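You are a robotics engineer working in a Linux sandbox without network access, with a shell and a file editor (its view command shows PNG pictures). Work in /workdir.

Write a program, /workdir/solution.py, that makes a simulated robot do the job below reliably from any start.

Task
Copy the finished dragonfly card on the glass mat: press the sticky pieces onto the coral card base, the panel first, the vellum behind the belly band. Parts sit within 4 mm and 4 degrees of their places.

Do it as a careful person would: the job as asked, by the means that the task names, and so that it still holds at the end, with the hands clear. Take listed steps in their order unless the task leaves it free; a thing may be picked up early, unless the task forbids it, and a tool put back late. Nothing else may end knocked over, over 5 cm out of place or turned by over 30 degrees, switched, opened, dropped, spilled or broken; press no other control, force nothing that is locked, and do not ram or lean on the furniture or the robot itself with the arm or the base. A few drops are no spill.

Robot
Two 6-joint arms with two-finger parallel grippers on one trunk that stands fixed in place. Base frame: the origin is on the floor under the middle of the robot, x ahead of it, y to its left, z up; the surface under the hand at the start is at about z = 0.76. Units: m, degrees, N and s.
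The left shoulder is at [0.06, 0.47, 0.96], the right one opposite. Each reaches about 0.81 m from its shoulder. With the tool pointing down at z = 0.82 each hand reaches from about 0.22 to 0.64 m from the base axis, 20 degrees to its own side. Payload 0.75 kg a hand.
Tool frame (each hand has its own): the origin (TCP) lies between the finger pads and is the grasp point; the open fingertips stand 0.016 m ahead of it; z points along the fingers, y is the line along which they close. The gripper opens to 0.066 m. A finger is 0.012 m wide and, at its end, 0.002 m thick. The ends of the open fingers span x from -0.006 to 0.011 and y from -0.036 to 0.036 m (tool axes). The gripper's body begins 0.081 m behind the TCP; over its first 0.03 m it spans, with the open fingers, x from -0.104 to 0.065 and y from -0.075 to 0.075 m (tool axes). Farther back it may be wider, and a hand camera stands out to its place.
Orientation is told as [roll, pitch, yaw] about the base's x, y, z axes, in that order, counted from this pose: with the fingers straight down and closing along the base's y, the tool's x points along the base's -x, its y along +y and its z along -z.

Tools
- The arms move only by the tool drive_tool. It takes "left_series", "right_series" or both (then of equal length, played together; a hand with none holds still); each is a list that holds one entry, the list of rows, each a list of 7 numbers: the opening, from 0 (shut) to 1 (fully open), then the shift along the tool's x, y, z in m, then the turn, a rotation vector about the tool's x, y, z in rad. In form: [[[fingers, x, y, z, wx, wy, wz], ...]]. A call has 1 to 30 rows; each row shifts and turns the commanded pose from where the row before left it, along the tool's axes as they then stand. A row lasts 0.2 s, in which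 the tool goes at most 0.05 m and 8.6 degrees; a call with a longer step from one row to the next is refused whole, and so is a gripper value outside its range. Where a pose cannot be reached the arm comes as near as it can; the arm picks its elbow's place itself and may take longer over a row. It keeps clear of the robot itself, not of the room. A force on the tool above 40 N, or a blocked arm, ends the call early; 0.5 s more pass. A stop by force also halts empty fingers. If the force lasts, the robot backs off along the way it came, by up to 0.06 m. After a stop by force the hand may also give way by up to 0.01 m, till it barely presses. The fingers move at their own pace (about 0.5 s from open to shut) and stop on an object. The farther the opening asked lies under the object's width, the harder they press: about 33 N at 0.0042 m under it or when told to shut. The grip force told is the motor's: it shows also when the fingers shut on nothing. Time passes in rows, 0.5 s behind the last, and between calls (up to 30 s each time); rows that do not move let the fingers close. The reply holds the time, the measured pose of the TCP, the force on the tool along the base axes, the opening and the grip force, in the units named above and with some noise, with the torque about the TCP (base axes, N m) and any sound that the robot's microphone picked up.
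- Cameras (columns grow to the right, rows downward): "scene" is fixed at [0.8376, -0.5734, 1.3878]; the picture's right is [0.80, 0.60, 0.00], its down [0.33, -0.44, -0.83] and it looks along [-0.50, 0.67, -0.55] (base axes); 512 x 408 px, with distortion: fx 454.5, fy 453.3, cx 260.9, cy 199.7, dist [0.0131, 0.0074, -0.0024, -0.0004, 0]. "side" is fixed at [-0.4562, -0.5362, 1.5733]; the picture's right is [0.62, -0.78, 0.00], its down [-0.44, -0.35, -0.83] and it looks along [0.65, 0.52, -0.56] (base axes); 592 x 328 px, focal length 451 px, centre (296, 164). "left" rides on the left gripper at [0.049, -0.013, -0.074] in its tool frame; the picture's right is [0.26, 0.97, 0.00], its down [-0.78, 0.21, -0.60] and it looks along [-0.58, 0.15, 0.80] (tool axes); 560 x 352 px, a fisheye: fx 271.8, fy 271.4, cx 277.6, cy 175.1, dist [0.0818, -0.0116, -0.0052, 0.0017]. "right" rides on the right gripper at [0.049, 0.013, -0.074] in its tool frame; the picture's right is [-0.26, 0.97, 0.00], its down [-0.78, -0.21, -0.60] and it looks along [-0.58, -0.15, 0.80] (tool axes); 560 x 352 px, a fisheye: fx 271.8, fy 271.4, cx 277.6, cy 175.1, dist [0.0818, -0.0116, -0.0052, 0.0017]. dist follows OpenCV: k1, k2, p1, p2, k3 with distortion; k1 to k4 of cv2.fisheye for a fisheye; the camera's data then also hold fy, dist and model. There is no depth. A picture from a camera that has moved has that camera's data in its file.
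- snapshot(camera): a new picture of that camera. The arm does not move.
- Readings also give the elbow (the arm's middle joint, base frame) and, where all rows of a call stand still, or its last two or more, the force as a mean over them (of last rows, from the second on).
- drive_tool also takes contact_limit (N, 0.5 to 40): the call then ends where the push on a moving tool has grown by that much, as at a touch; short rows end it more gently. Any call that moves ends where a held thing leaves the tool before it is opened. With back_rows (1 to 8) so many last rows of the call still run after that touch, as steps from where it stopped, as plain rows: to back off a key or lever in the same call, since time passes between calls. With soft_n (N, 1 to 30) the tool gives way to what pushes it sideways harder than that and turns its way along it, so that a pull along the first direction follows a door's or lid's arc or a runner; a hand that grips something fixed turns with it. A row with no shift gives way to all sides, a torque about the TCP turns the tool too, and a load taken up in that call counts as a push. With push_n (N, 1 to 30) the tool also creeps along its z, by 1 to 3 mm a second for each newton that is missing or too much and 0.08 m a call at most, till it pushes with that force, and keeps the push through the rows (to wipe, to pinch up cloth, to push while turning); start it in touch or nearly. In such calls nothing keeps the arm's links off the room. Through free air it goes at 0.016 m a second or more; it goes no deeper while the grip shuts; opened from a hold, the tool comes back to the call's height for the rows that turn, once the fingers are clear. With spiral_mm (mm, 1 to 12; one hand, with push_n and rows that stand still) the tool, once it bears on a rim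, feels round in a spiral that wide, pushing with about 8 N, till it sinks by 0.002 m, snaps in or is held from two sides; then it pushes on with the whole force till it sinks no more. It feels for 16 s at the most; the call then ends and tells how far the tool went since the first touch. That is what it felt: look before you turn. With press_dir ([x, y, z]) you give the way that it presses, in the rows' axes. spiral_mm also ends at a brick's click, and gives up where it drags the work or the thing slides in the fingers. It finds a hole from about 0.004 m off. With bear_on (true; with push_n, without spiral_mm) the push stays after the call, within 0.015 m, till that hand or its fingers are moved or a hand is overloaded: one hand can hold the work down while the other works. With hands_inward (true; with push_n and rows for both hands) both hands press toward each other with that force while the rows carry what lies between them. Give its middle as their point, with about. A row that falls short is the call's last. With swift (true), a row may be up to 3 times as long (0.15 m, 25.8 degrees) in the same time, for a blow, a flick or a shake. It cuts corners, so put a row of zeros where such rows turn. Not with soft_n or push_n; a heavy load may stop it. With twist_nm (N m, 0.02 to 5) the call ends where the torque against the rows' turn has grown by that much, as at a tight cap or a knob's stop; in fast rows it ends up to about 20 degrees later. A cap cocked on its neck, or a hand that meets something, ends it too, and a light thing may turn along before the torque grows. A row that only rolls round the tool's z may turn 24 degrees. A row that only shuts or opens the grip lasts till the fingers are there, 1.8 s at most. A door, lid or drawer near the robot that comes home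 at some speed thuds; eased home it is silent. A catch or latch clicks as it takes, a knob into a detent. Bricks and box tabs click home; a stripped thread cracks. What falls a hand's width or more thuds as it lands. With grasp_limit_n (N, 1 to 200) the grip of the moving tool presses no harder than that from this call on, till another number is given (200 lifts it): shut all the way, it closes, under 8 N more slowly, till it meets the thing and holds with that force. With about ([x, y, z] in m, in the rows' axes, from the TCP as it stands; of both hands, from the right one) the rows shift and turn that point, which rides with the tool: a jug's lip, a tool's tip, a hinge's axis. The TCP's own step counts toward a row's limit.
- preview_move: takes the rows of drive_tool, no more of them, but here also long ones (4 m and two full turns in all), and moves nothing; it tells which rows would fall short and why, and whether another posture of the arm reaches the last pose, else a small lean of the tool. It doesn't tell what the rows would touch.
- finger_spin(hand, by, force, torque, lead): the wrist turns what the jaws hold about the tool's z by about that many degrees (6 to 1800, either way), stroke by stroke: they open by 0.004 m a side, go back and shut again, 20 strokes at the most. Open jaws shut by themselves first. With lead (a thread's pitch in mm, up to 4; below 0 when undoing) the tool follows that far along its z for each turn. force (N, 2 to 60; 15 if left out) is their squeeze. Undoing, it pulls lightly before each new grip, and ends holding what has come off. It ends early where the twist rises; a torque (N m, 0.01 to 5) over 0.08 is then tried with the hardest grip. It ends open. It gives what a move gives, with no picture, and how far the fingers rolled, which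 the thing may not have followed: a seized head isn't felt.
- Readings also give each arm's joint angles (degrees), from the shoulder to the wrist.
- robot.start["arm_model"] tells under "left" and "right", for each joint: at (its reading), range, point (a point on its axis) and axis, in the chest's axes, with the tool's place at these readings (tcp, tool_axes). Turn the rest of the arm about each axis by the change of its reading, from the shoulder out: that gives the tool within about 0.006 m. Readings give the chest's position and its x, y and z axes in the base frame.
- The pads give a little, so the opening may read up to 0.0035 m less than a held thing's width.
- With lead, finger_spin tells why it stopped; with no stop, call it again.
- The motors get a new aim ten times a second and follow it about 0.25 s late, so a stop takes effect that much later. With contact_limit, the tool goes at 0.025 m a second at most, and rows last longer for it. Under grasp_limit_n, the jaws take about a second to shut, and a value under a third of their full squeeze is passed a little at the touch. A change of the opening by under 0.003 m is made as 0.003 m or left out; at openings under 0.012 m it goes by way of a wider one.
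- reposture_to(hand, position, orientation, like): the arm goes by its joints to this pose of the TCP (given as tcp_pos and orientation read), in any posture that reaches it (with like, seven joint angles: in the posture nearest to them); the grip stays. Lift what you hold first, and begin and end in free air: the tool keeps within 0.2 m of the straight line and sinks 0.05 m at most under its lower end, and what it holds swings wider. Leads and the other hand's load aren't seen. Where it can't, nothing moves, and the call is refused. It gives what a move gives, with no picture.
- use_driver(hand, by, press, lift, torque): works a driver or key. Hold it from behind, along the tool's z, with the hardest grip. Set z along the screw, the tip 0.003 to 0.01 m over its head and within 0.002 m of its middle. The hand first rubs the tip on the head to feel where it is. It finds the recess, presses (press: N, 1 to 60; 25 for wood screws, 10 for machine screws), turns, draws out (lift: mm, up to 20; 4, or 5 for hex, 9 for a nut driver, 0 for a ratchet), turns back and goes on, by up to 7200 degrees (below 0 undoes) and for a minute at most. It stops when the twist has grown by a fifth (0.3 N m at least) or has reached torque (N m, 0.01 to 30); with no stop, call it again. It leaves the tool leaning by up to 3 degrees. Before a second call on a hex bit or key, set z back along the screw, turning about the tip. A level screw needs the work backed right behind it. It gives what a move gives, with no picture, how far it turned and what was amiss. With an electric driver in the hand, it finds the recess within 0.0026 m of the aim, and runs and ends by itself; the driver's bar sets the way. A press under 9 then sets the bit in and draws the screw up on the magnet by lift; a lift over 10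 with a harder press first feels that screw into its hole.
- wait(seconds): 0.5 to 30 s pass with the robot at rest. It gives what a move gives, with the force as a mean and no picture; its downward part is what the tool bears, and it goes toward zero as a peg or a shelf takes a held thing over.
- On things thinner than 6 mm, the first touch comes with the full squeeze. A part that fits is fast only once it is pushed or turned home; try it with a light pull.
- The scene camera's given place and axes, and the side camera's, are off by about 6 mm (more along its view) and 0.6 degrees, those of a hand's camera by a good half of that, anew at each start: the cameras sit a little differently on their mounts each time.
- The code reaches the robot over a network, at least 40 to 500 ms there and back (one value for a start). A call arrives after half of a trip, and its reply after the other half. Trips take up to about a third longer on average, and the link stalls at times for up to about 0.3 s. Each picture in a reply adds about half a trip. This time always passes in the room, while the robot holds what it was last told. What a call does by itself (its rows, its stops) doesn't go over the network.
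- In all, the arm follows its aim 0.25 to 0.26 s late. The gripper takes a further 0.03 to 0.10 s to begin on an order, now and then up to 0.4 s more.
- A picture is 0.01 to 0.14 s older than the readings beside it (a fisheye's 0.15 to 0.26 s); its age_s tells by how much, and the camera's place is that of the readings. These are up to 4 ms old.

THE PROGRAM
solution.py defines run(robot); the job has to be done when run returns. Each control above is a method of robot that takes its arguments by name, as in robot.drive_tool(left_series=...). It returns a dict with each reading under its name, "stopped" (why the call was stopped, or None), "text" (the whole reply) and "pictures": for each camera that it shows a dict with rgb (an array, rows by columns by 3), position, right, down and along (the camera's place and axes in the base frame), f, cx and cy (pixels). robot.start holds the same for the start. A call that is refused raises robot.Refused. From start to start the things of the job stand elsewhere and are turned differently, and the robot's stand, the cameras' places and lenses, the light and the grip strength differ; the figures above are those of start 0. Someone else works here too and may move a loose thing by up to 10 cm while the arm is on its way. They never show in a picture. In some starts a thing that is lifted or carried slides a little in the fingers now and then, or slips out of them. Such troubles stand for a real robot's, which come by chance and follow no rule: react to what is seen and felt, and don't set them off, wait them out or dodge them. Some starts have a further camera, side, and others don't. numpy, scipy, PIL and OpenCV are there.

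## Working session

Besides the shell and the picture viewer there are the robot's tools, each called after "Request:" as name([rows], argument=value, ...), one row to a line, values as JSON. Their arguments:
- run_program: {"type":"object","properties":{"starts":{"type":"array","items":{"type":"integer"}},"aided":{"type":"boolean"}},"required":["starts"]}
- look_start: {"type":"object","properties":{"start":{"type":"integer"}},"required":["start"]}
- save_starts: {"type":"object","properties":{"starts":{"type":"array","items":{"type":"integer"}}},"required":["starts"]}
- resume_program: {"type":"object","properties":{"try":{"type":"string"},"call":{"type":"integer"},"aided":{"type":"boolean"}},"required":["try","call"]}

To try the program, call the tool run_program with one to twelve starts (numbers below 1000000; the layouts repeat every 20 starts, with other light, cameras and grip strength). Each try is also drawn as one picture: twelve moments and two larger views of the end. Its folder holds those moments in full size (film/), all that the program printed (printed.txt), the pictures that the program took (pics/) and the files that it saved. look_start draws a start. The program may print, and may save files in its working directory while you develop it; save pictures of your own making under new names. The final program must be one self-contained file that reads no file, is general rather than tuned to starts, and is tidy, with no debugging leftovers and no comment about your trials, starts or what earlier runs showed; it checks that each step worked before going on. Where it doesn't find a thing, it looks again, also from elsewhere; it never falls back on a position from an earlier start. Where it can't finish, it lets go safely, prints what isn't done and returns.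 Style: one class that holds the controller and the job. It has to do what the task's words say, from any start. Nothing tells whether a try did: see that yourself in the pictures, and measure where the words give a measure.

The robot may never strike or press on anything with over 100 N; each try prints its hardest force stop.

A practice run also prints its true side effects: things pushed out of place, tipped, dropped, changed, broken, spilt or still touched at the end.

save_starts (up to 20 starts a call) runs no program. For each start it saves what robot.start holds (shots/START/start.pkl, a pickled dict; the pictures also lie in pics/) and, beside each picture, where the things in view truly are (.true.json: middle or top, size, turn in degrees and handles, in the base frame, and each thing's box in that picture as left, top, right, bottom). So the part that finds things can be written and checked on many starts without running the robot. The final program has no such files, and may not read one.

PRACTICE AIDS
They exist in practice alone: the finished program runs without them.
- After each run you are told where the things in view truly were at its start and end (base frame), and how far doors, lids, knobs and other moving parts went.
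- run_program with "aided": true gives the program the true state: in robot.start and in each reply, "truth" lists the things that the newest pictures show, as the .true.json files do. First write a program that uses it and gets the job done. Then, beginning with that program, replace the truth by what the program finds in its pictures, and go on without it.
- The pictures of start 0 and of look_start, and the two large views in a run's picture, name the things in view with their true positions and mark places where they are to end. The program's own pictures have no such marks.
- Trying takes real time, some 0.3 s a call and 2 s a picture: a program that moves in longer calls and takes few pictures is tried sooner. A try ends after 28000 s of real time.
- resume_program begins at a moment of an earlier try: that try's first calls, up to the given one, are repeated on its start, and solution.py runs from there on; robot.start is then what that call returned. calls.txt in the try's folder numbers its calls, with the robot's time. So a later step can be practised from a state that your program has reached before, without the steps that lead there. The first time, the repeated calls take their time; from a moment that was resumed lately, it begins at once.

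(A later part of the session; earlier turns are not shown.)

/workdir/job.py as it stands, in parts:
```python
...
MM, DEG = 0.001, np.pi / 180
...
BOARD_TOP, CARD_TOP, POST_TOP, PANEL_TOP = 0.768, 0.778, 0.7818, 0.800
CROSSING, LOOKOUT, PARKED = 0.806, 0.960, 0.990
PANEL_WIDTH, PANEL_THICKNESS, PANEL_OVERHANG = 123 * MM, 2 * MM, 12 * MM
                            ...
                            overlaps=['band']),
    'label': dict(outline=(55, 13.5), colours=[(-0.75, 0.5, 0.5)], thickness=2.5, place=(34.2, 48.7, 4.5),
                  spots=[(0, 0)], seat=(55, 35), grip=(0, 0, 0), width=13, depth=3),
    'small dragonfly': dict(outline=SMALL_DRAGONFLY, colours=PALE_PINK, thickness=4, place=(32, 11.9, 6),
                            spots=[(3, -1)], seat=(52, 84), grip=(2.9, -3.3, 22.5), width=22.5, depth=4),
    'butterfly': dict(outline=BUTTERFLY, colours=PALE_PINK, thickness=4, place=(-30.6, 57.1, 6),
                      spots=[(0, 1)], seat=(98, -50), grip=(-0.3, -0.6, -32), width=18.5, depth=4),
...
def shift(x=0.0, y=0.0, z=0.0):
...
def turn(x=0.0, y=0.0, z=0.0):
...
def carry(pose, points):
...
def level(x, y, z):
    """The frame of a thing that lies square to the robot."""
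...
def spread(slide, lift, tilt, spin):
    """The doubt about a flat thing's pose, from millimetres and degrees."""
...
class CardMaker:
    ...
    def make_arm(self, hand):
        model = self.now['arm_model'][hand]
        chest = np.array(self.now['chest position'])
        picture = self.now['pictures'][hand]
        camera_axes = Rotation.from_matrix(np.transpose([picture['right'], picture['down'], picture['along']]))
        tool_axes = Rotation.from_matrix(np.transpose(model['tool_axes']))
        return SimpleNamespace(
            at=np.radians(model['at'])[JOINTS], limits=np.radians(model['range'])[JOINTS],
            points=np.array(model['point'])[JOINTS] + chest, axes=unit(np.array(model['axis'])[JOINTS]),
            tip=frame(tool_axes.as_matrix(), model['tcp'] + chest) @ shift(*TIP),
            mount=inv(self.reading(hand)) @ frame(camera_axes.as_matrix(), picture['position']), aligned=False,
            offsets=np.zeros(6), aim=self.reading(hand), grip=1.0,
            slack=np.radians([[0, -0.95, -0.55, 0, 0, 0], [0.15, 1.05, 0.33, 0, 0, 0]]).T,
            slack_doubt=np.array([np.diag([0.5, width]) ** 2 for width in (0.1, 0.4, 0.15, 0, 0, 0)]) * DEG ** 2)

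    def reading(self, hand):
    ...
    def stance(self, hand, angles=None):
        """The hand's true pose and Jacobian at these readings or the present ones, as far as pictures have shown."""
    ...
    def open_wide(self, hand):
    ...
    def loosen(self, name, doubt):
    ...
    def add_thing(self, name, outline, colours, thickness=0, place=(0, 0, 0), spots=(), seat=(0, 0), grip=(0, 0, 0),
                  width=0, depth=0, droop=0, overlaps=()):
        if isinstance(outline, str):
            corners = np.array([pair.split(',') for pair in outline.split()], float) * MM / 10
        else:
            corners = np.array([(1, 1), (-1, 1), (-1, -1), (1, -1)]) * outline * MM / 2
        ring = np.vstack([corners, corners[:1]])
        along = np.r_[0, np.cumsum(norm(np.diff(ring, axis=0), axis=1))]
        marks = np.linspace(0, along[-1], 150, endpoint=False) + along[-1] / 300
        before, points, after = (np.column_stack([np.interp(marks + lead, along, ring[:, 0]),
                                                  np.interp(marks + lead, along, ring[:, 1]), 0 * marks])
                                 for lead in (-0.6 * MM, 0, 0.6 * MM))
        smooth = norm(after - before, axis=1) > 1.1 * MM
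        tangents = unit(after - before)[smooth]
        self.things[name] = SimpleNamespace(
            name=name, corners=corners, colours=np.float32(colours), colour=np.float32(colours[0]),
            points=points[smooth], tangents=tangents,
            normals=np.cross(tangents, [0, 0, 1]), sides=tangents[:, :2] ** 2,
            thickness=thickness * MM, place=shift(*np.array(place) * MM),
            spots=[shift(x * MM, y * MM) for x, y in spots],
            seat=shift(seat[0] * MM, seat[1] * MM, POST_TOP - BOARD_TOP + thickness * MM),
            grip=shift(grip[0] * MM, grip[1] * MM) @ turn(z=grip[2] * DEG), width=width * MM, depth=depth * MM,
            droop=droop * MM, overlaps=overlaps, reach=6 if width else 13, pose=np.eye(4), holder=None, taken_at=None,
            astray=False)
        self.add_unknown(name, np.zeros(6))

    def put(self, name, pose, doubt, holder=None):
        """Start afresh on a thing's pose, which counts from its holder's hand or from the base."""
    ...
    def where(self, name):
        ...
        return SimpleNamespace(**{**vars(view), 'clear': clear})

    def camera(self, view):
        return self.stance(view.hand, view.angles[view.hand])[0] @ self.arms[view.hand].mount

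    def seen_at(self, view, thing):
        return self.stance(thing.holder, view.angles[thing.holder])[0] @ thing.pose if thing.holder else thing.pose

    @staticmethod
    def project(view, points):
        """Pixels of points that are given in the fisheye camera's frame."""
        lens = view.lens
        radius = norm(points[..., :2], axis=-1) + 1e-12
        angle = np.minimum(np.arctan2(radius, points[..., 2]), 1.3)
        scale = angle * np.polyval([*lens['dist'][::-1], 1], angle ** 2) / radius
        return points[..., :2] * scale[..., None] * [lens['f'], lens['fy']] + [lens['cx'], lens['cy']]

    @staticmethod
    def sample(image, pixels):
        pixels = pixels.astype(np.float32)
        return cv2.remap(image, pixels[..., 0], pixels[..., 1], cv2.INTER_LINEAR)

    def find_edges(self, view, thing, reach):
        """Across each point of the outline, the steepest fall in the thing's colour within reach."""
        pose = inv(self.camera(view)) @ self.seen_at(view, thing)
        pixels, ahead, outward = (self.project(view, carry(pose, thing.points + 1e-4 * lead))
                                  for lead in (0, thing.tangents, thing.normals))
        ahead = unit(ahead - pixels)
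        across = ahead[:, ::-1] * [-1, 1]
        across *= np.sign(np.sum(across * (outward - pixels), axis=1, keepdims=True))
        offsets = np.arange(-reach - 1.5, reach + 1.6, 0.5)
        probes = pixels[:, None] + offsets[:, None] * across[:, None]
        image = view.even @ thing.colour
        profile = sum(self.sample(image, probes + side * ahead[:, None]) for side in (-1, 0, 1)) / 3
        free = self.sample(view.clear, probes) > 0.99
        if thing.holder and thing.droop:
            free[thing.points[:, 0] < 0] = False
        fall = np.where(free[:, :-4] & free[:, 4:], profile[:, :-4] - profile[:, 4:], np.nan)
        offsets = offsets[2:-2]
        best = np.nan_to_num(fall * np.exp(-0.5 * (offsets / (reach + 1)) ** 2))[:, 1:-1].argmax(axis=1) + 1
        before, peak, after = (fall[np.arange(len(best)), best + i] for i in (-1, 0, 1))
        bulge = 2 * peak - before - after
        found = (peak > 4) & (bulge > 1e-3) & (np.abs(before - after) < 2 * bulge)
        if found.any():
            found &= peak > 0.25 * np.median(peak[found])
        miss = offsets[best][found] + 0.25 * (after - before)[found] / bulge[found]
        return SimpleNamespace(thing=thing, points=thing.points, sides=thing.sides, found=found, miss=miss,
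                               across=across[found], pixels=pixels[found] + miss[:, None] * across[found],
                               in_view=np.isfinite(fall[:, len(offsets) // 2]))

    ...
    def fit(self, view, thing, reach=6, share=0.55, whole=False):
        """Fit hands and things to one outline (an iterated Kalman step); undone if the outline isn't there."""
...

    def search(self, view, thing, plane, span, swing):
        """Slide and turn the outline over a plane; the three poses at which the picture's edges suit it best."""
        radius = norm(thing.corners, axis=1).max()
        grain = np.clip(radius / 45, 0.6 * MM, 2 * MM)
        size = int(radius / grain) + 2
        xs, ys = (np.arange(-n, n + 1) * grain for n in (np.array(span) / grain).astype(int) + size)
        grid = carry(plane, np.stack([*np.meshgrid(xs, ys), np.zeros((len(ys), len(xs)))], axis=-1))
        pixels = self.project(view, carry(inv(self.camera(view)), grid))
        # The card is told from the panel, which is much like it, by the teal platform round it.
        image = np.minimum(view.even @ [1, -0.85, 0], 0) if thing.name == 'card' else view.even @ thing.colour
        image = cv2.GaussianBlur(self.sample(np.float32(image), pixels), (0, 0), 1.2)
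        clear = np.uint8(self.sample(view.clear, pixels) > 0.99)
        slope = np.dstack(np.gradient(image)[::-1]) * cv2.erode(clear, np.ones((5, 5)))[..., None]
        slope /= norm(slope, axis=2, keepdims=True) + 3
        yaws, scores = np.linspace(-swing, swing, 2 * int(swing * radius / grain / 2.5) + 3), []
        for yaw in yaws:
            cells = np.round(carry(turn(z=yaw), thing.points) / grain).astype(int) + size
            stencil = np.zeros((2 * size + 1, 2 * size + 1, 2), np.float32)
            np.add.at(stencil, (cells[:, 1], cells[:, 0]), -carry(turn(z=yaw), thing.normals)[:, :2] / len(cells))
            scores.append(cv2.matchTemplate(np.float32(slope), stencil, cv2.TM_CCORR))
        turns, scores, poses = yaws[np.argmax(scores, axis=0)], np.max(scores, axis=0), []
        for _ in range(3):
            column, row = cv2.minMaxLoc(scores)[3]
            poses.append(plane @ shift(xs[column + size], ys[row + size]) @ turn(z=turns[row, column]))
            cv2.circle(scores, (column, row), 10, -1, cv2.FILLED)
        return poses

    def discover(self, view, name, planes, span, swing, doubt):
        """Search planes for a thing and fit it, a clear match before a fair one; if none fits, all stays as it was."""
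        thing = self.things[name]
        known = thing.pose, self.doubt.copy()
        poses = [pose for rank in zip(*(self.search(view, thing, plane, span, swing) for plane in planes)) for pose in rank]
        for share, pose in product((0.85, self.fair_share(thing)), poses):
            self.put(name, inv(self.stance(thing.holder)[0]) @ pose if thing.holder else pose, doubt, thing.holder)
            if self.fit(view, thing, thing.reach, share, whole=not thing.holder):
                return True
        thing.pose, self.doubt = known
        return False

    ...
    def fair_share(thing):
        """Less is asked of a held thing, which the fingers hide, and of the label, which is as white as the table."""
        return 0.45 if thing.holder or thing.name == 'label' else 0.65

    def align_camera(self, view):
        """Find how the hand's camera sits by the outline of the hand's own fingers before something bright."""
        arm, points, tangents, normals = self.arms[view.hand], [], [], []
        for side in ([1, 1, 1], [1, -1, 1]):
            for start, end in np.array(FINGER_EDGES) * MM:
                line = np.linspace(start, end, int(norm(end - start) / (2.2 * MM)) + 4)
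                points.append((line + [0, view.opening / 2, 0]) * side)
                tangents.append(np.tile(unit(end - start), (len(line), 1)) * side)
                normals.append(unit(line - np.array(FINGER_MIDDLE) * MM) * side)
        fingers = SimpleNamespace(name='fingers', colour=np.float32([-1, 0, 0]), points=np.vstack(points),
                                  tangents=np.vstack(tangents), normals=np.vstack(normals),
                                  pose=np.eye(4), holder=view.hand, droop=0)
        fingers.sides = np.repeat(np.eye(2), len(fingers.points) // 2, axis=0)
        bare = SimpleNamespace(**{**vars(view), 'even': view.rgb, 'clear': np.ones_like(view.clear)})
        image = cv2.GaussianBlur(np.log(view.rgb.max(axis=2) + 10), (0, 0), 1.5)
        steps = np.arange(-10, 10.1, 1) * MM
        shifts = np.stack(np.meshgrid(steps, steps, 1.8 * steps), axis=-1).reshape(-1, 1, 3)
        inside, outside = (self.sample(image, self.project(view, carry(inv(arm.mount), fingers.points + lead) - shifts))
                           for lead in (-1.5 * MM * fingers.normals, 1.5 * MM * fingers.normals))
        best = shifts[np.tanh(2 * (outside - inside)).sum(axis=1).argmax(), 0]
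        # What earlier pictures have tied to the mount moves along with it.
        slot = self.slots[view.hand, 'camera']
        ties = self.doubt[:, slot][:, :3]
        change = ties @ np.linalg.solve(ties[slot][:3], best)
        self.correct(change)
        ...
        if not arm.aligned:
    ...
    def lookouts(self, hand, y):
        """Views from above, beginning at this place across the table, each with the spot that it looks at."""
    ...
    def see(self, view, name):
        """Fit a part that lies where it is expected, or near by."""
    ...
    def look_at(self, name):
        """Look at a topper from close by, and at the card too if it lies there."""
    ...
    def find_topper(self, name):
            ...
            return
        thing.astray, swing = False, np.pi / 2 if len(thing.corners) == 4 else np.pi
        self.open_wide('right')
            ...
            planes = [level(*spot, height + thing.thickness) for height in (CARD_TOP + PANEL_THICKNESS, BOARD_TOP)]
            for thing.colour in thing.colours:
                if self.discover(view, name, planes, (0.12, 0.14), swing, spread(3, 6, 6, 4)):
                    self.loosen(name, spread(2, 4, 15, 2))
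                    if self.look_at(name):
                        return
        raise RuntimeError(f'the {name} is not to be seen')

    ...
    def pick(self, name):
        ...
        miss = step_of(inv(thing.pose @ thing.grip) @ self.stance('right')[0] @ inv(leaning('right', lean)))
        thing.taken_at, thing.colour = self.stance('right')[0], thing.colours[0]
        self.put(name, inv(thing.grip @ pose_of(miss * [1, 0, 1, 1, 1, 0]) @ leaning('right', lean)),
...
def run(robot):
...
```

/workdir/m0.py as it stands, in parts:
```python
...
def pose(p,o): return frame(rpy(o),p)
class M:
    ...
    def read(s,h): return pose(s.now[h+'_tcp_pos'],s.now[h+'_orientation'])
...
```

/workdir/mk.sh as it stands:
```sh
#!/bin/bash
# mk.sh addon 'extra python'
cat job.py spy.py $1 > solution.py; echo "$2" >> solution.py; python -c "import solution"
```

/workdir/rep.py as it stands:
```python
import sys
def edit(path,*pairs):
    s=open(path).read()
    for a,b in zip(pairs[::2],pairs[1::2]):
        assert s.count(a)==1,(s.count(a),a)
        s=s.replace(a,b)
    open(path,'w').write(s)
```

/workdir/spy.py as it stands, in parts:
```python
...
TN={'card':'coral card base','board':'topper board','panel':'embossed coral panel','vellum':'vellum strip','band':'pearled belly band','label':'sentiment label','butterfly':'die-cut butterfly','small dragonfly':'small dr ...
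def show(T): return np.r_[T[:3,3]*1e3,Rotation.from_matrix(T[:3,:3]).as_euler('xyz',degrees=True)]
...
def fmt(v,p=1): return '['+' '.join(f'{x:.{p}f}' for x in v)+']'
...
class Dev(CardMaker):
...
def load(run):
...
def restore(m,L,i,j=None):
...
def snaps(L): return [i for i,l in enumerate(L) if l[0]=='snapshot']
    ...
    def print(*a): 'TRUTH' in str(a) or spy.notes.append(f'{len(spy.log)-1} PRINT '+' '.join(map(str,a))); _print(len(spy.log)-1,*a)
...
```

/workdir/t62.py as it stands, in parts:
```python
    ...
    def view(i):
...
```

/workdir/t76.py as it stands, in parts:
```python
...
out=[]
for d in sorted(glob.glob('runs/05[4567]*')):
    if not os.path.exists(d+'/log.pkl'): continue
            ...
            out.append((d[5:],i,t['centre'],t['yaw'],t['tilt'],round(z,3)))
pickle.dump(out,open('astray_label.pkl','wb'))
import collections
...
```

View /workdir/v/a.png

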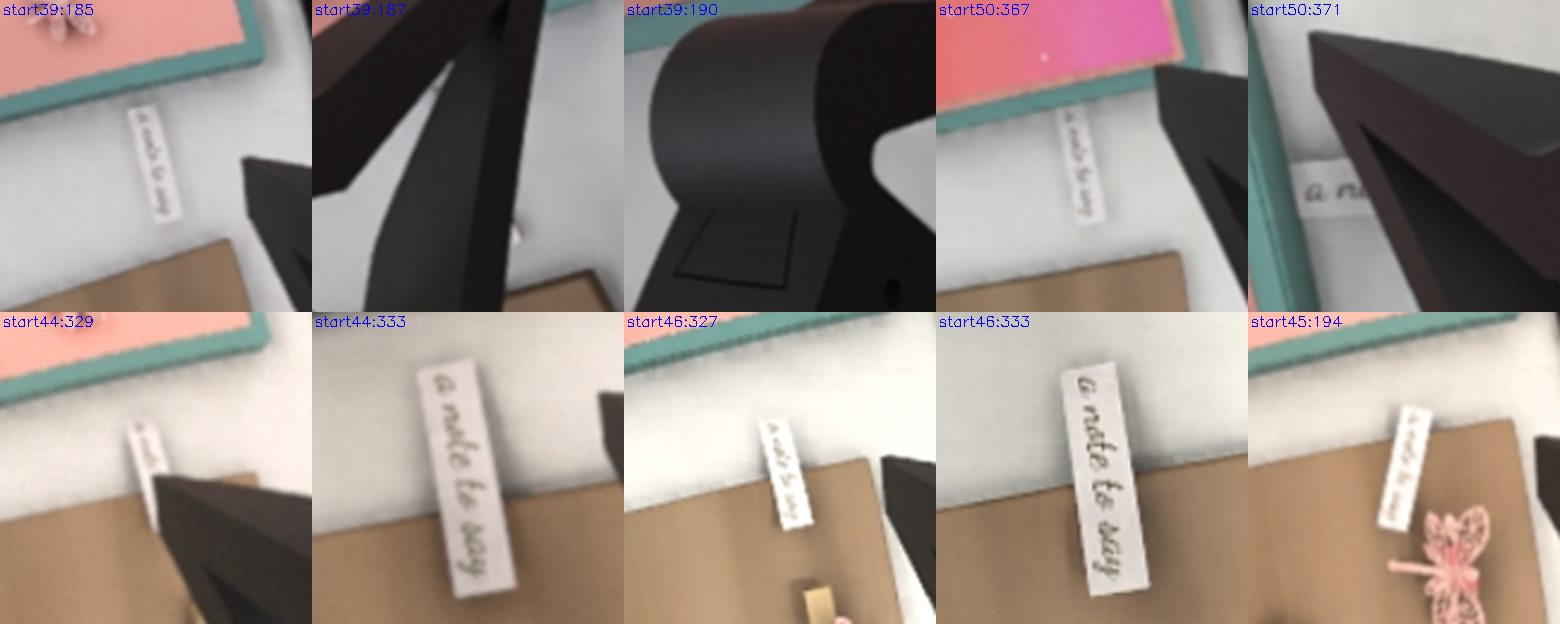

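```bash
cd /workdir && cp job.py job_v9.py && python - <<'E'
from rep import edit
edit('job.py',
"colours=[(-0.75, 0.5, 0.5)], thickness=2.5","colours=[(-0.75, 0.5, 0.5), (0.8, -0.6, 0.8)], thickness=2.5",
"corners=corners, colours=np.float32(colours), colour=np.float32(colours[0]),\n            points=points[smooth], tangents=tangents,\n",
"corners=corners, colours=np.float32(colours), points=points[smooth], tangents=tangents,\n",
"""        image = view.even @ thing.colour
        profile = sum(self.sample(image, probes + side * ahead[:, None]) for side in (-1, 0, 1)) / 3
""","""        profile = sum(self.sample(view.even, probes + side * ahead[:, None]) for side in (-1, 0, 1)) @ self.mixes(thing).T / 3
""",
"profile[:, :-4] - profile[:, 4:], np.nan)","(profile[:, :-4] - profile[:, 4:]).max(axis=2), np.nan)",
"""    def find_edges(self, view, thing, reach):""",
"""    @staticmethod
    def mixes(thing):
        \"\"\"A thing that has gone astray may lie on any ground, so all its colour mixes are tried.\"\"\"
        return thing.colours if thing.astray else thing.colours[:1]

    def find_edges(self, view, thing, reach):""",
"def search(self, view, thing, plane, span, swing):","def search(self, view, thing, mix, plane, span, swing):",
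"else view.even @ thing.colour\n","else view.even @ mix\n",
"""        poses = [pose for rank in zip(*(self.search(view, thing, plane, span, swing) for plane in planes)) for pose in rank]
""","""        finds = [self.search(view, thing, mix, plane, span, swing) for mix, plane in product(self.mixes(thing), planes)]
        poses = [pose for rank in zip(*finds) for pose in rank]
""",
"name='fingers', colour=np.float32([-1, 0, 0]), points","name='fingers', colours=np.float32([(-1, 0, 0)]), points",
"holder=view.hand, droop=0)","holder=view.hand, droop=0, astray=False)",
"thing.astray, swing = False, np.pi / 2","thing.astray, swing = True, np.pi / 2",
"""            for thing.colour in thing.colours:
                if self.discover(view, name, planes, (0.12, 0.14), swing, spread(3, 6, 6, 4)):
                    self.loosen(name, spread(2, 4, 15, 2))
                    if self.look_at(name):
                        return
""","""            if self.discover(view, name, planes, (0.12, 0.14), swing, spread(3, 6, 6, 4)):
                self.loosen(name, spread(2, 4, 15, 2))
                if self.look_at(name):
                    return
""",
"thing.taken_at, thing.colour = self.stance('right')[0], thing.colours[0]","thing.taken_at, thing.astray = self.stance('right')[0], False",
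'''        """Less is asked of a held thing, which the fingers hide, and of the label, which is as white as the table."""
        return 0.45 if thing.holder or thing.name == 'label' else 0.65''','''        """Less is asked of a held thing, which the fingers hide."""
        return 0.45 if thing.holder else 0.65''',
)
E
cat > t78.py <<'E'
exec(open('job.py').read()); exec(open('spy.py').read())
import collections,multiprocessing as mp
cases=collections.defaultdict(list)
for o in pickle.load(open('astray_label.pkl','rb')): cases[o[0]].append(o)
MIX=eval(sys.argv[1])
def do(run):
    L,m=load(run); th=m.things['label']; th.colours=np.float32(MIX); out=[]; cnt=collections.Counter()
    for _,i,c,yaw,tilt,z in cases[run]:
        key=(tuple(np.round(c,2)),z>=.97)
        v=restore(m,L,i); th.astray=True
        u=m.project(v,carry(inv(m.camera(v)),np.array([c])))
        if not(20<u[0,0]<540 and 20<u[0,1]<330 and m.sample(v.clear,u[None])[0,0]>.99) or cnt[key]>=2: continue
        T=m.stance('right')[0]
        if z>=.97:
            if abs(T[2,3]-LOOKOUT)>.02: continue
            spot=T[0,3],T[1,3]+.03
            if abs(spot[0]-c[0])>.12 or abs(spot[1]-c[1])>.14: continue
            planes=[level(*spot,h+th.thickness) for h in (CARD_TOP+PANEL_THICKNESS,BOARD_TOP)]
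            ok=m.discover(v,'label',planes,(.12,.14),np.pi/2,spread(3,6,6,4))
        else:
            if norm(T[:2,3]-c[:2])>.04: continue
            m.put('label',shift(*c)@shift(.002,.001,.004)@turn(z=yaw*DEG),spread(3,5,15,3)); ok=m.see(v,'label')
        cnt[key]+=1
        P=show(m.where('label')); e=P[:3]-np.array(c)*1e3
        good=ok and norm(e[:2])<12 and abs((P[5]-yaw+90)%180-90)<6
        out.append(f"{i}{'H' if z>=.97 else 'L'}:{'' if good else 'BAD' if ok else 'miss'}{m.last:.2f}"+(f"/z{e[2]-1.2:.0f}" if good else ''))
    return run[2:]+' '+' '.join(out)
with mp.Pool(6) as p: print('\n'.join(p.map(do,list(cases))))
E
nproc; time python t78.py "[(-0.75,0.5,0.5),(0.8,-0.6,0.8)]"
```

```text
2
5_start29 402H:1.00/z9 405L:1.00/z1 408L:1.00/z0
6_start33 251H:1.00/z7 253L:1.00/z-0 256L:1.00/z1 275H:0.99/z-0 278L:1.00/z-1 281L:0.86/z-0
6_start35 164H:1.00/z7 166L:1.00/z1 169L:1.00/z1
6_start36 236H:1.00/z5 238L:miss0.15 241L:0.95/z0 261H:miss0.50 265L:miss0.31 267H:0.88/z6 358H:0.92/z8 360L:0.88/z1 379L:1.00/z2 445H:0.96/z8
6_start39 185H:miss0.00
6_start42 158H:1.00/z2 160L:0.82/z-0 171H:0.73/z12 173L:miss0.31 194H:1.00/z7 196L:0.81/z0 199L:0.75/z1
6_start43 332H:1.00/z3 334L:1.00/z1 337L:1.00/z2 380H:miss-1.00
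6_start44 299H:1.00/z11 301L:1.00/z1 304L:1.00/z3 309H:1.00/z11 333L:0.99/z4 335H:0.74/z13 337L:0.96/z4 351H:0.77/z8
6_start45 194H:0.73/z9 204H:0.96/z7 460H:0.81/z8 466H:1.00/z6
6_start46 303H:1.00/z4 305L:1.00/z0 308L:0.98/z0 327H:miss-1.00 329H:0.65/z8 333L:0.96/z1 336L:1.00/z1
7_start25 322H:1.00/z9 324L:1.00/z1 327L:1.00/z0
7_start50 316H:0.96/z7 318L:0.88/z1 321L:1.00/z2 326H:0.88/z10 367H:miss0.12 369H:miss-1.00
real	1m2.051s
user	1m54.929s
sys	0m3.661s
```

```bash
cd /workdir && cat > t79.py <<'E'
exec(open('job.py').read()); exec(open('spy.py').read())
MIX=eval(sys.argv[1]); cache={}
for a in sys.argv[2:]:
    run,i=a.split(':'); i=int(i)
    if run not in cache: cache[run]=load(run)
    L,m=cache[run]; v=restore(m,L,i); t=[x for x in L[i][2]['truth'] if x['name']==TN['label']][0]; c=np.array(t['centre'])
    th=m.things['label']; th.colours=np.float32(MIX); th.astray=True
    T=m.stance('right')[0]; spot=T[0,3],T[1,3]+.03; print(a,c,t['yaw'])
    for mix in th.colours:
        for h in (CARD_TOP+PANEL_THICKNESS,BOARD_TOP):
            ps=m.search(v,th,mix,level(*spot,h+th.thickness),(.12,.14),np.pi/2); print('  ',mix,h,[fmt(np.r_[(p[:2,3]-c[:2])*1e3,show(p)[5]],0) for p in ps])
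    for h in (.7825,.7705,.7625):
        v=restore(m,L,i); th.astray=True; C=m.camera(v)[:3,3]; p=C+(c-C)*(h-C[2])/(c[2]+.001-C[2])
        m.put('label',shift(*p)@turn(z=t['yaw']*DEG),spread(3,6,6,4)); ok=m.fit(v,th,9,.65,True)
        inside = th.points * np.array([[(0.8, 0.6, 0)], [(0.8, 0.3, 0)], [(0.8, 0, 0)]])
        px=m.project(v,carry(inv(m.camera(v))@m.lastpose,inside)); sh=m.sample(v.even[...,1],px)
        print('   fit',h,ok,'%.2f'%m.last,fmt(show(m.lastpose)),'pattern %.1f'%np.ptp(np.percentile(sh,[10,90])))
E
python t79.py "[(-0.75,0.5,0.5),(0.8,-0.6,0.8)]" 056_start39:185 057_start50:367 056_start43:380 056_start46:327
```

```text
056_start39:185 [ 0.42 -0.01  0.76] -89.0
   [-0.75  0.5   0.5 ] 0.78 ['[103 46 -90]', '[104 63 -90]', '[104 52 -90]']
   [-0.75  0.5   0.5 ] 0.768 ['[75 75 -90]', '[75 62 -90]', '[98 46 -93]']
   [ 0.8 -0.6  0.8] 0.78 ['[103 46 -90]', '[71 69 -90]', '[71 62 -90]']
   [ 0.8 -0.6  0.8] 0.768 ['[75 75 -90]', '[75 65 -90]', '[75 48 -90]']
   fit 0.7825 True 1.00 [423.5 -13.6 767.0 -7.1 -4.8 -89.6] pattern 29.8
   fit 0.7705 True 1.00 [424.7 -14.0 762.8 -3.7 -1.0 -89.3] pattern 29.8
   fit 0.7625 True 1.00 [424.9 -13.6 761.2 -2.4 0.8 -89.2] pattern 29.6
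057_start50:367 [ 0.42 -0.2   0.76] -90.0
   [-0.75  0.5   0.5 ] 0.78 ['[102 96 -90]', '[102 48 -90]', '[102 78 -90]']
   [-0.75  0.5   0.5 ] 0.768 ['[107 103 -90]', '[107 78 -90]', '[-103 34 -180]']
   [ 0.8 -0.6  0.8] 0.78 ['[102 48 -90]', '[102 96 -90]', '[102 78 -90]']
   [ 0.8 -0.6  0.8] 0.768 ['[107 103 -90]', '[73 115 -90]', '[74 104 -90]']
   fit 0.7825 False -1.00 [420.7 -203.8 781.6 0.0 0.0 -90.0] pattern 21.6
   fit 0.7705 False -1.00 [421.5 -203.9 769.5 0.0 0.0 -90.0] pattern 21.2
   fit 0.7625 False -1.00 [422.0 -204.0 761.5 0.0 0.0 -90.0] pattern 21.0
056_start43:380 [ 0.41 -0.26  0.77] -76.0
   [-0.75  0.5   0.5 ] 0.78 ['[118 193 -90]', '[118 211 -90]', '[118 200 -90]']
   [-0.75  0.5   0.5 ] 0.768 ['[-58 183 -3]', '[-82 183 -177]', '[-65 183 -3]']
   [ 0.8 -0.6  0.8] 0.78 ['[-70 32 -84]', '[118 193 -90]', '[-68 15 -84]']
   [ 0.8 -0.6  0.8] 0.768 ['[-72 30 -84]', '[-71 22 -84]', '[-71 15 -84]']
   fit 0.7825 True 1.00 [406.3 -253.9 780.0 2.4 3.5 -76.0] pattern 47.7
   fit 0.7705 True 1.00 [406.4 -256.2 774.9 -0.3 1.2 -75.8] pattern 47.2
   fit 0.7625 True 1.00 [406.5 -257.7 771.8 -1.3 -0.4 -75.7] pattern 47.0
056_start46:327 [ 0.42 -0.04  0.77] -90.0
   [-0.75  0.5   0.5 ] 0.78 ['[1 -1 -90]', '[1 -8 -90]', '[1 -15 -90]']
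   [-0.75  0.5   0.5 ] 0.768 ['[2 -1 -90]', '[2 -11 -90]', '[-85 68 -177]']
   [ 0.8 -0.6  0.8] 0.78 ['[-78 -105 -90]', '[1 -1 -90]', '[-78 -119 -90]']
   [ 0.8 -0.6  0.8] 0.768 ['[-80 -108 -90]', '[2 -2 -90]', '[-80 -120 -90]']
   fit 0.7825 False 0.50 [419.8 -37.0 780.2 -0.6 -1.9 -89.8] pattern 36.8
   fit 0.7705 False 0.50 [420.0 -36.8 775.7 1.2 -2.5 -89.8] pattern 39.0
   fit 0.7625 False 0.50 [420.1 -36.4 766.1 -3.3 -10.5 -91.0] pattern 47.6
```

```bash
cd /workdir && cat > t80.py <<'E'
exec(open('job.py').read()); exec(open('spy.py').read())
import os
for d in sorted(glob.glob('runs/0[45][0-9]*')):
    if not os.path.exists(d+'/notes.txt') or d[5:8] in('054','056') or 'left the tool' not in open(d+'/notes.txt').read(): continue
    try: L,m=load(d[5:]+'')
    except Exception as e: continue
    L=pickle.load(open(d+'/log.pkl','rb'))
    for i,(n,kw,r,st) in enumerate(L):
        if 'left the tool' in str(r.get('stopped')):
            held=[k for k,t in st['things'].items() if t['holder']]
            if not held: continue
            T=[t for l in L[i+1:i+12] for t in l[2].get('truth') or [] if t['name']==TN[held[0]]]
            if T: print(d[5:],i,held[0],'fell-tcp',fmt((np.array(T[-1]['centre'])-r['right_tcp_pos'])*1e3,0),T[-1]['centre'][2],T[-1]['yaw'],T[-1]['tilt'],'tcp-tip',fmt((m.reading.__func__(SimpleNamespace(now=r),'right')[:3,3]-r['right_tcp_pos'])*1e3,0))
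E
python t80.py
```

```text
042_start1 159 vellum fell-tcp [2 24 -32] 0.782 -86.0 0 tcp-tip [-1 6 -14]
042_start1 205 vellum fell-tcp [4 26 -28] 0.78 -90.0 0 tcp-tip [0 6 -14]
042_start18 128 vellum fell-tcp [-3 16 -56] 0.783 -91.0 2 tcp-tip [-0 7 -14]
042_start18 176 vellum fell-tcp [-5 33 -20] 0.781 -90.0 1 tcp-tip [-0 7 -14]
042_start18 203 vellum fell-tcp [-4 32 -24] 0.78 -90.0 0 tcp-tip [-0 6 -14]
042_start18 219 vellum fell-tcp [-5 32 -23] 0.78 -90.0 0 tcp-tip [-0 7 -14]
042_start18 239 vellum fell-tcp [-5 30 -30] 0.781 -90.0 1 tcp-tip [-0 6 -14]
042_start18 255 vellum fell-tcp [-5 32 -27] 0.781 -89.0 1 tcp-tip [-1 6 -14]
042_start18 289 vellum fell-tcp [-4 35 -19] 0.78 -90.0 0 tcp-tip [-1 6 -14]
050_start18 221 band fell-tcp [-2 -24 -50] 0.768 -90.0 7 tcp-tip [-0 7 -14]
051_start3 323 label fell-tcp [-1 -14 -36] 0.783 -83.0 0 tcp-tip [-1 6 -14]
052_start15 166 vellum fell-tcp [3 26 -20] 0.781 -90.0 1 tcp-tip [0 6 -14]
052_start15 184 vellum fell-tcp [3 28 -16] 0.78 -90.0 0 tcp-tip [0 6 -14]
052_start15 267 vellum fell-tcp [4 30 -17] 0.781 -90.0 0 tcp-tip [0 6 -14]
052_start15 280 vellum fell-tcp [4 27 -19] 0.781 -90.0 0 tcp-tip [0 6 -14]
052_start15 297 vellum fell-tcp [6 28 -16] 0.781 -90.0 0 tcp-tip [0 6 -14]
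052_start15 316 vellum fell-tcp [6 26 -20] 0.781 -90.0 0 tcp-tip [0 6 -14]
052_start15 331 vellum fell-tcp [5 26 -19] 0.781 -90.0 0 tcp-tip [0 6 -14]
052_start16 231 vellum fell-tcp [-1 30 -17] 0.78 -90.0 0 tcp-tip [0 7 -14]
052_start16 247 vellum fell-tcp [-1 28 -18] 0.781 -89.0 1 tcp-tip [1 6 -14]
052_start16 266 vellum fell-tcp [2 27 -32] 0.782 -88.0 0 tcp-tip [0 6 -14]
052_start16 303 vellum fell-tcp [-1 30 -14] 0.781 -90.0 1 tcp-tip [0 6 -14]
052_start16 338 vellum fell-tcp [5 13 -54] 0.782 -85.0 0 tcp-tip [0 7 -14]
055_start23 213 band fell-tcp [1 -34 -38] 0.78 -82.0 12 tcp-tip [-0 6 -15]
055_start29 329 large dragonfly fell-tcp [-4 10 -22] 0.77 -91.0 6 tcp-tip [1 4 -15]
055_start29 396 label fell-tcp [-8 -25 -54] 0.769 -90.0 0 tcp-tip [-1 7 -14]
055_start32 323 large dragonfly fell-tcp [-1 2 -26] 0.77 -66.0 6 tcp-tip [3 6 -14]
057_start18 281 large dragonfly fell-tcp [-5 1 -20] 0.784 -75.0 7 tcp-tip [2 6 -15]
057_start23 213 band fell-tcp [-1 -35 -42] 0.775 -86.0 6 tcp-tip [-0 6 -15]
057_start25 317 label fell-tcp [1 -38 -39] 0.769 -90.0 0 tcp-tip [0 6 -15]
057_start3 338 label fell-tcp [1 5 -21] 0.781 -90.0 0 tcp-tip [0 6 -14]
057_start50 311 label fell-tcp [-9 -31 -51] 0.769 -90.0 0 tcp-tip [0 6 -14]
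057_start50 362 label fell-tcp [-8 -38 -57] 0.761 -90.0 0 tcp-tip [0 3 -15]
```

```bash
cd /workdir && python - <<'E'
from rep import edit
edit('job.py',
"""        thing.astray, swing = True, np.pi / 2 if len(thing.corners) == 4 else np.pi
        self.open_wide('right')
        for view, spot in self.lookouts('right', thing.pose[1, 3]):
            planes = [level(*spot, height + thing.thickness) for height in (CARD_TOP + PANEL_THICKNESS, BOARD_TOP)]
            if self.discover(view, name, planes, (0.12, 0.14), swing, spread(3, 6, 6, 4)):
                self.loosen(name, spread(2, 4, 15, 2))
                if self.look_at(name):
                    return
        raise RuntimeError(f'the {name} is not to be seen')
""","""        thing.astray, last_seen = True, thing.pose[:2, 3]
        self.open_wide('right')
        for view, spot in self.lookouts('right', last_seen[1]):
            if (self.spot(view, name, last_seen, (0.05, 0.025), 35 * DEG)
                    or self.spot(view, name, spot, (0.12, 0.14), np.pi / 2 if len(thing.corners) == 4 else np.pi)):
                self.loosen(name, spread(2, 4, 15, 2))
                if self.look_at(name):
                    return
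        raise RuntimeError(f'the {name} is not to be seen')

    def spot(self, view, name, middle, span, swing):
        \"\"\"Search for a fallen topper, which may lie high, on the card or on a post, or low.\"\"\"
        planes = [level(*middle, height + self.things[name].thickness) for height in (POST_TOP, BOARD_TOP - 2 * MM)]
        return self.discover(view, name, planes, span, swing, spread(3, 6, 6, 4))
""")
edit('t78.py',"""            ok=m.discover(v,'label',planes,(.12,.14),np.pi/2,spread(3,6,6,4))""",
"""            ok=m.spot(v,'label',np.array(c[:2])+[.006,.03],(.05,.025),35*DEG)""")
E
for mix in "(0.8,-0.6,0.8)" "(1.5,-2.5,1.5)" "(0.35,0.3,0.35)" "(1.2,-1.4,1.2)"; do echo $mix; python t79.py "[(-0.75,0.5,0.5),$mix]" 056_start39:185 057_start50:367 056_start46:327 | grep "fit 0.7705"; done
python - <<'E'
exec(open('/workdir/job.py').read()); exec(open('/workdir/spy.py').read())
L,m=load('057_start50'); v=restore(m,L,367); th=m.things['label']
P=shift(.4215,-.2039,.7695)@turn(z=-90*DEG)
for x in (-15,0,15):
    pts=np.array([[x,y,0] for y in np.arange(-14,14.1,1.5)])*MM
    px=m.project(v,carry(inv(m.camera(v))@P,pts)); s=m.sample(v.even,px[None])[0]
    print('G',fmt(s[:,1],0),'\nR+B-2G',fmt(s@[1,-2,1],0))
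E
```

```text
(0.8,-0.6,0.8)
   fit 0.7705 True 1.00 [424.7 -14.0 762.8 -3.7 -1.0 -89.3] pattern 29.8
   fit 0.7705 False -1.00 [421.5 -203.9 769.5 0.0 0.0 -90.0] pattern 21.2
   fit 0.7705 False 0.50 [420.0 -36.8 775.7 1.2 -2.5 -89.8] pattern 39.0
(1.5,-2.5,1.5)
   fit 0.7705 True 1.00 [423.2 -14.1 763.3 -3.6 -1.7 -89.2] pattern 29.7
   fit 0.7705 False -1.00 [421.5 -203.9 769.5 0.0 0.0 -90.0] pattern 21.2
   fit 0.7705 False 0.50 [420.0 -36.8 775.5 1.1 -2.9 -89.7] pattern 38.9
(0.35,0.3,0.35)
   fit 0.7705 True 1.00 [424.8 -14.0 762.9 -4.0 -1.0 -89.4] pattern 29.8
   fit 0.7705 False -1.00 [421.5 -203.9 769.5 0.0 0.0 -90.0] pattern 21.2
   fit 0.7705 False 0.50 [420.0 -36.8 775.7 1.2 -2.5 -89.8] pattern 39.1
(1.2,-1.4,1.2)
   fit 0.7705 True 1.00 [424.3 -13.8 762.9 -3.6 -0.9 -89.3] pattern 29.7
   fit 0.7705 False -1.00 [421.5 -203.9 769.5 0.0 0.0 -90.0] pattern 21.2
   fit 0.7705 False 0.50 [420.0 -36.8 775.7 1.2 -2.5 -89.8] pattern 38.8
G [133 136 149 155 153 148 151 153 151 152 148 134 135 138 141 144 145 146 144] 
R+B-2G [-0 2 4 3 1 0 2 4 5 4 1 -1 -2 -2 -2 -2 -2 -2 -0]
G [141 145 153 153 140 124 125 150 157 156 142 130 132 136 138 142 145 145 145] 
R+B-2G [-1 -0 2 3 1 -0 -0 2 4 2 0 -2 -2 -1 -2 -3 -3 -2 -2]
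G [134 141 152 147 126 125 136 149 154 151 140 136 137 139 140 140 141 143 144] 
R+B-2G [-2 1 3 2 0 1 2 3 3 2 1 -2 -1 -2 -2 -1 -1 -3 -2]
```

```bash
cd /workdir && cat > t81.py <<'E'
exec(open('/workdir/job.py').read()); exec(open('/workdir/spy.py').read())
tiles=[]
for run,i,P in (('057_start50',367,(.4215,-.2039,.7695)),('056_start46',327,(.420,-.037,.7757))):
    L,m=load(run); v=restore(m,L,i); th=m.things['label']; th.astray=True
    m.put('label',shift(*P)@turn(z=-90*DEG),spread(3,6,6,4))
    fe=m.find_edges
    def spy_fe(view,thing,reach):
        e=fe(view,thing,reach); u=m.project(v,carry(inv(m.camera(v)),np.array([P])))[0]
        im=cv2.resize(cv2.getRectSubPix(v.lens['rgb'],(70,90),tuple(map(float,u))),None,fx=3,fy=3,interpolation=cv2.INTER_CUBIC)
        for p in m.project(v,carry(inv(m.camera(v))@thing.pose,thing.points)): cv2.circle(im,tuple(np.int32((p-u+[35,45])*3)),0,(0,160,0),-1)
        for p in e.pixels: cv2.circle(im,tuple(np.int32((p-u+[35,45])*3)),1,(255,0,0),-1)
        tiles.append(im); print(reach,e.found.sum(),e.in_view.sum(),fmt(show(thing.pose))); return e
    m.find_edges=spy_fe; print(m.fit(v,th,6,.65,True),m.last)
    while len(tiles)%6: tiles.append(tiles[0]*0)
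cv2.imwrite('v/a.png',np.vstack([np.hstack(tiles[k:k+6]) for k in range(0,len(tiles),6)])[...,::-1])
E
python t81.py
```

```text
6 136 144 [421.5 -203.9 769.5 0.0 0.0 -90.0]
4 142 144 [422.1 -206.6 759.4 -60.0 1.7 -90.4]
3 141 144 [422.1 -206.7 759.7 -60.3 0.1 -90.6]
2 141 144 [422.1 -206.7 759.7 -60.1 -0.1 -90.6]
2 142 144 [422.0 -206.7 759.6 -59.6 -0.2 -90.6]
False -1
6 109 144 [420.0 -37.0 775.7 0.0 0.0 -90.0]
4 107 144 [420.3 -37.1 777.8 0.5 -2.8 -89.8]
3 105 144 [420.3 -37.1 777.9 0.5 -2.6 -89.8]
2 106 144 [420.3 -37.1 778.0 0.6 -2.4 -89.8]
2 106 144 [420.3 -37.1 777.9 0.5 -2.3 -89.8]
2 106 144 [420.3 -37.1 777.9 0.5 -2.3 -89.8]
False 0.5
```

View /workdir/v/a.png

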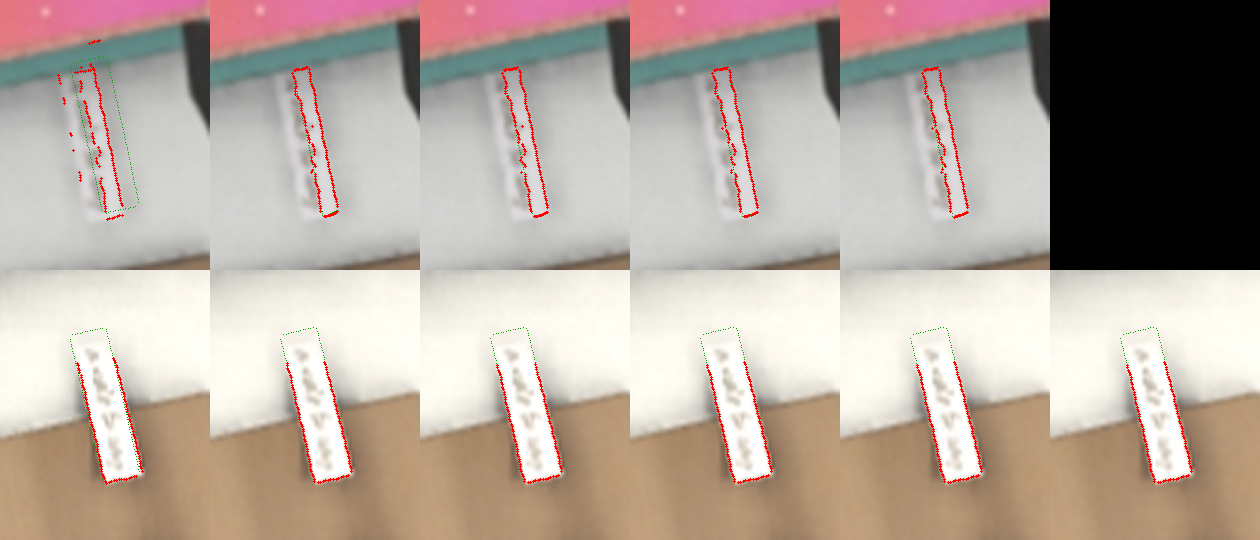

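```bash
cd /workdir && python t78.py "[(-0.75,0.5,0.5),(0.8,-0.6,0.8)]"; python t78.py "[(-0.75,0.5,0.5),(1.5,-2.5,1.5)]" | grep -E "39|50|46|44|36"
```

```text
5_start29 402H:1.00/z10 405L:1.00/z1 408L:1.00/z0
6_start33 251H:1.00/z7 253L:1.00/z-0 256L:1.00/z1 275H:0.86/z27 278L:1.00/z-1 281L:0.86/z-0
6_start35 164H:1.00/z7 166L:1.00/z1 169L:1.00/z1
6_start36 236H:1.00/z6 238L:miss0.15 241L:0.95/z0 261H:miss0.38 265L:miss0.31 267H:0.88/z6 358H:0.92/z9 360L:0.88/z1 379L:1.00/z2 445H:0.96/z8
6_start39 185H:1.00/z1
6_start42 158H:0.99/z3 160L:0.82/z-0 171H:0.73/z12 173L:miss0.31 194H:1.00/z8 196L:0.81/z0 199L:0.75/z1
6_start43 332H:1.00/z3 334L:1.00/z1 337L:1.00/z2 380H:1.00/z10
6_start44 299H:1.00/z11 301L:1.00/z1 304L:1.00/z3 309H:1.00/z12 333L:0.99/z4 335H:0.70/z15 337L:0.96/z4 351H:0.65/z15
6_start45 194H:0.73/z10 204H:0.96/z7 460H:0.77/z9 466H:1.00/z6
6_start46 303H:1.00/z5 305L:1.00/z0 308L:0.98/z0 327H:miss0.50 329H:0.72/z9 333L:0.96/z1 336L:1.00/z1
7_start25 322H:1.00/z9 324L:1.00/z1 327L:1.00/z0
7_start50 316H:0.96/z8 318L:0.88/z1 321L:1.00/z2 326H:0.88/z10 367H:0.98/z4 369H:1.00/z1
6_start36 236H:1.00/z8 238L:miss0.19 241L:0.92/z0 261H:0.73/z-1 265L:0.65/z5 267H:0.96/z9 358H:0.96/z8 360L:0.92/z1 379L:1.00/z1 445H:0.99/z10
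6_start39 185H:1.00/z1
6_start44 299H:1.00/z12 301L:1.00/z1 304L:1.00/z3 309H:0.96/z13 333L:1.00/z4 335H:0.68/z15 337L:0.96/z4 351H:0.65/z16
6_start45 194H:0.73/z9 204H:0.99/z8 460H:0.99/z9 466H:1.00/z7
6_start46 303H:1.00/z5 305L:1.00/z0 308L:0.98/z0 327H:miss0.50 329H:0.72/z9 333L:1.00/z1 336L:1.00/z1
7_start50 316H:1.00/z8 318L:0.99/z1 321L:1.00/z2 326H:0.99/z11 367H:1.00/z5 369H:1.00/z2
```

```bash
cd /workdir && python - <<'E'
from rep import edit
edit('job.py',"(0.8, -0.6, 0.8)]","(1.5, -2.5, 1.5)]")
E
cat > t82.py <<'E'
exec(open('job.py').read()); exec(open('spy.py').read())
import collections,multiprocessing as mp,os
def do(run):
    L,m=load(run); out=[]; cnt=collections.Counter()
    for i in snaps(L):
        if L[i][1]['camera']!='right': continue
        for name in ('band','large dragonfly','small dragonfly','butterfly'):
            st=L[i][3]['things'][name]; t=[x for x in L[i][2].get('truth') or [] if x['name']==TN[name]]
            if not t or st['holder'] or st['taken_at'] is None: continue
            t=t[0]; c=np.array(t['centre']); yaw=t['yaw']
            if t['tilt']<3 and c[2]>.779: continue
            th=m.things[name]; v=restore(m,L,i); th.astray=True; z=v.lens['position'][2]; key=(name,tuple(np.round(c,2)),z>=.97)
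            u=m.project(v,carry(inv(m.camera(v)),np.array([c])))
            if not(20<u[0,0]<540 and 20<u[0,1]<330 and m.sample(v.clear,u[None])[0,0]>.99) or cnt[key]>=1: continue
            T=m.stance('right')[0]
            if z>=.97:
                if abs(T[2,3]-LOOKOUT)>.02 or abs(T[0,3]-c[0])>.12 or abs(T[1,3]+.03-c[1])>.14: continue
                ok=m.spot(v,name,np.array(c[:2])+[.006,.03],(.05,.025),35*DEG)
            else:
                if norm(T[:2,3]-c[:2])>.04: continue
                m.put(name,shift(*c)@shift(.002,.001,.004)@turn(z=yaw*DEG),spread(3,5,15,3)); ok=m.see(v,name)
            cnt[key]+=1
            P=show(m.where(name)); e=P[:3]-c*1e3
            good=ok and norm(e[:2])<14 and abs((P[5]-yaw+90)%180-90)<12
            out.append((name[:5],'H' if z>=.97 else 'L','ok' if good else 'BAD' if ok else 'miss',run[2:],i,t['tilt'],round(c[2],3)))
    return out
runs=[d[5:] for d in sorted(glob.glob('runs/05[4567]*')) if os.path.exists(d+'/log.pkl') and ('left the tool' in open(d+'/notes.txt').read() or 'FELL' in open(d+'/notes.txt').read())]
with mp.Pool(2) as p: R=sum(p.map(do,runs),[])
print(sorted(collections.Counter(r[:3] for r in R).items())); print([r for r in R if r[2]!='ok'])
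E
time python t82.py
```

```text
[(('band', 'H', 'miss'), 1), (('band', 'H', 'ok'), 30), (('band', 'L', 'BAD'), 1), (('band', 'L', 'miss'), 2), (('band', 'L', 'ok'), 23), (('butte', 'H', 'miss'), 2), (('butte', 'H', 'ok'), 16), (('butte', 'L', 'miss'), 3), (('butte', 'L', 'ok'), 16), (('large', 'H', 'miss'), 1), (('large', 'H', 'ok'), 23), (('large', 'L', 'miss'), 2), (('large', 'L', 'ok'), 28), (('small', 'H', 'miss'), 3), (('small', 'H', 'ok'), 18), (('small', 'L', 'miss'), 9), (('small', 'L', 'ok'), 13)]
[('band', 'L', 'BAD', '5_start23', 335, 96, np.float64(0.795)), ('band', 'L', 'miss', '5_start23', 357, 175, np.float64(0.785)), ('band', 'H', 'miss', '5_start23', 366, 127, np.float64(0.951)), ('band', 'L', 'miss', '5_start23', 368, 120, np.float64(0.798)), ('large', 'L', 'miss', '5_start28', 355, 49, np.float64(0.783)), ('large', 'H', 'miss', '5_start28', 357, 49, np.float64(0.783)), ('butte', 'L', 'miss', '6_start34', 301, 40, np.float64(0.774)), ('butte', 'L', 'miss', '6_start36', 99, 38, np.float64(0.775)), ('small', 'L', 'miss', '6_start36', 174, 35, np.float64(0.778)), ('small', 'L', 'miss', '6_start37', 129, 0, np.float64(0.77)), ('butte', 'H', 'miss', '6_start41', 163, 78, np.float64(0.778)), ('small', 'L', 'miss', '6_start42', 91, 22, np.float64(0.775)), ('small', 'H', 'miss', '6_start43', 185, 41, np.float64(0.78)), ('small', 'L', 'miss', '6_start43', 191, 41, np.float64(0.78)), ('small', 'L', 'miss', '6_start43', 215, 180, np.float64(0.77)), ('small', 'H', 'miss', '6_start43', 217, 180, np.float64(0.77)), ('large', 'L', 'miss', '6_start44', 118, 23, np.float64(0.77)), ('butte', 'L', 'miss', '6_start44', 175, 67, np.float64(0.777)), ('butte', 'H', 'miss', '6_start44', 177, 67, np.float64(0.777)), ('small', 'L', 'miss', '6_start44', 225, 41, np.float64(0.78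)), ('small', 'L', 'miss', '6_start45', 441, 40, np.float64(0.777)), ('small', 'H', 'miss', '6_start45', 460, 86, np.float64(0.783)), ('small', 'L', 'miss', '6_start45', 464, 86, np.float64(0.783)), ('small', 'L', 'miss', '6_start46', 259, 49, np.float64(0.782))]
real	0m43.417s
user	1m18.873s
sys	0m0.576s
```

```bash
cd /workdir && cat rt.py; python rt.py 057_start52 057_start25 057_start47 2>&1 | cut -c1-400 | tail -12
```

```text
import glob,os,sys,time,re
for d in sorted(sum((glob.glob(f'runs/{a}*') for a in sys.argv[1:]),[])):
    fs=sorted((int(os.path.basename(f)[1:4]),os.path.getmtime(f),os.path.basename(f)[5:10]) for f in glob.glob(d+'/o[0-9]*.jpg'))
    if not fs: continue
    N=open(d+'/notes.txt').read().split('\n')
    def phase(i): return [' '.join(l.split()[1:3]) for l in N if re.match(r'\d+ (pick|lay|press|find_topper)',l) and int(l.split()[0])<=i][-1]
    T=lambda t:time.strftime('%H:%M',time.gmtime(t))
    slow=[f'{a[0]}-{b[0]} {T(a[1])}-{T(b[1])} {phase(a[0])} {(b[1]-a[1])/max(1,b[0]-a[0]):.0f}s/call' for a,b in zip(fs,fs[1:]) if b[1]-a[1]>20 and (b[1]-a[1])/max(1,b[0]-a[0])>5]
    print(d[5:],T(fs[0][1]),'%.1f min'%((fs[-1][1]-fs[0][1])/60),slow[:7])
057_start25 11:47 44.4 min ['103-115 11:53-11:54 pick vellum 6s/call', '117-130 11:54-12:00 lay vellum 29s/call', '130-189 12:00-12:14 press vellum 14s/call', '382-396 12:22-12:31 lay small 42s/call']
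057_start47 11:46 23.8 min ['103-118 11:52-11:53 pick vellum 6s/call']
057_start52 11:46 37.4 min ['116-131 11:52-11:54 pick vellum 6s/call', '239-273 11:59-12:18 press band 34s/call', '273-275 12:18-12:20 find_topper large 65s/call', '275-278 12:20-12:23 pick large 59s/call']
```

```bash
cd /workdir && cp job.py job_v10.py && ./mk.sh drop.py "LIMIT=42*60; STOP=None
def plan(g): return {'label':[g.uniform(.6,.85)]}"
```

```text
(no output)
```

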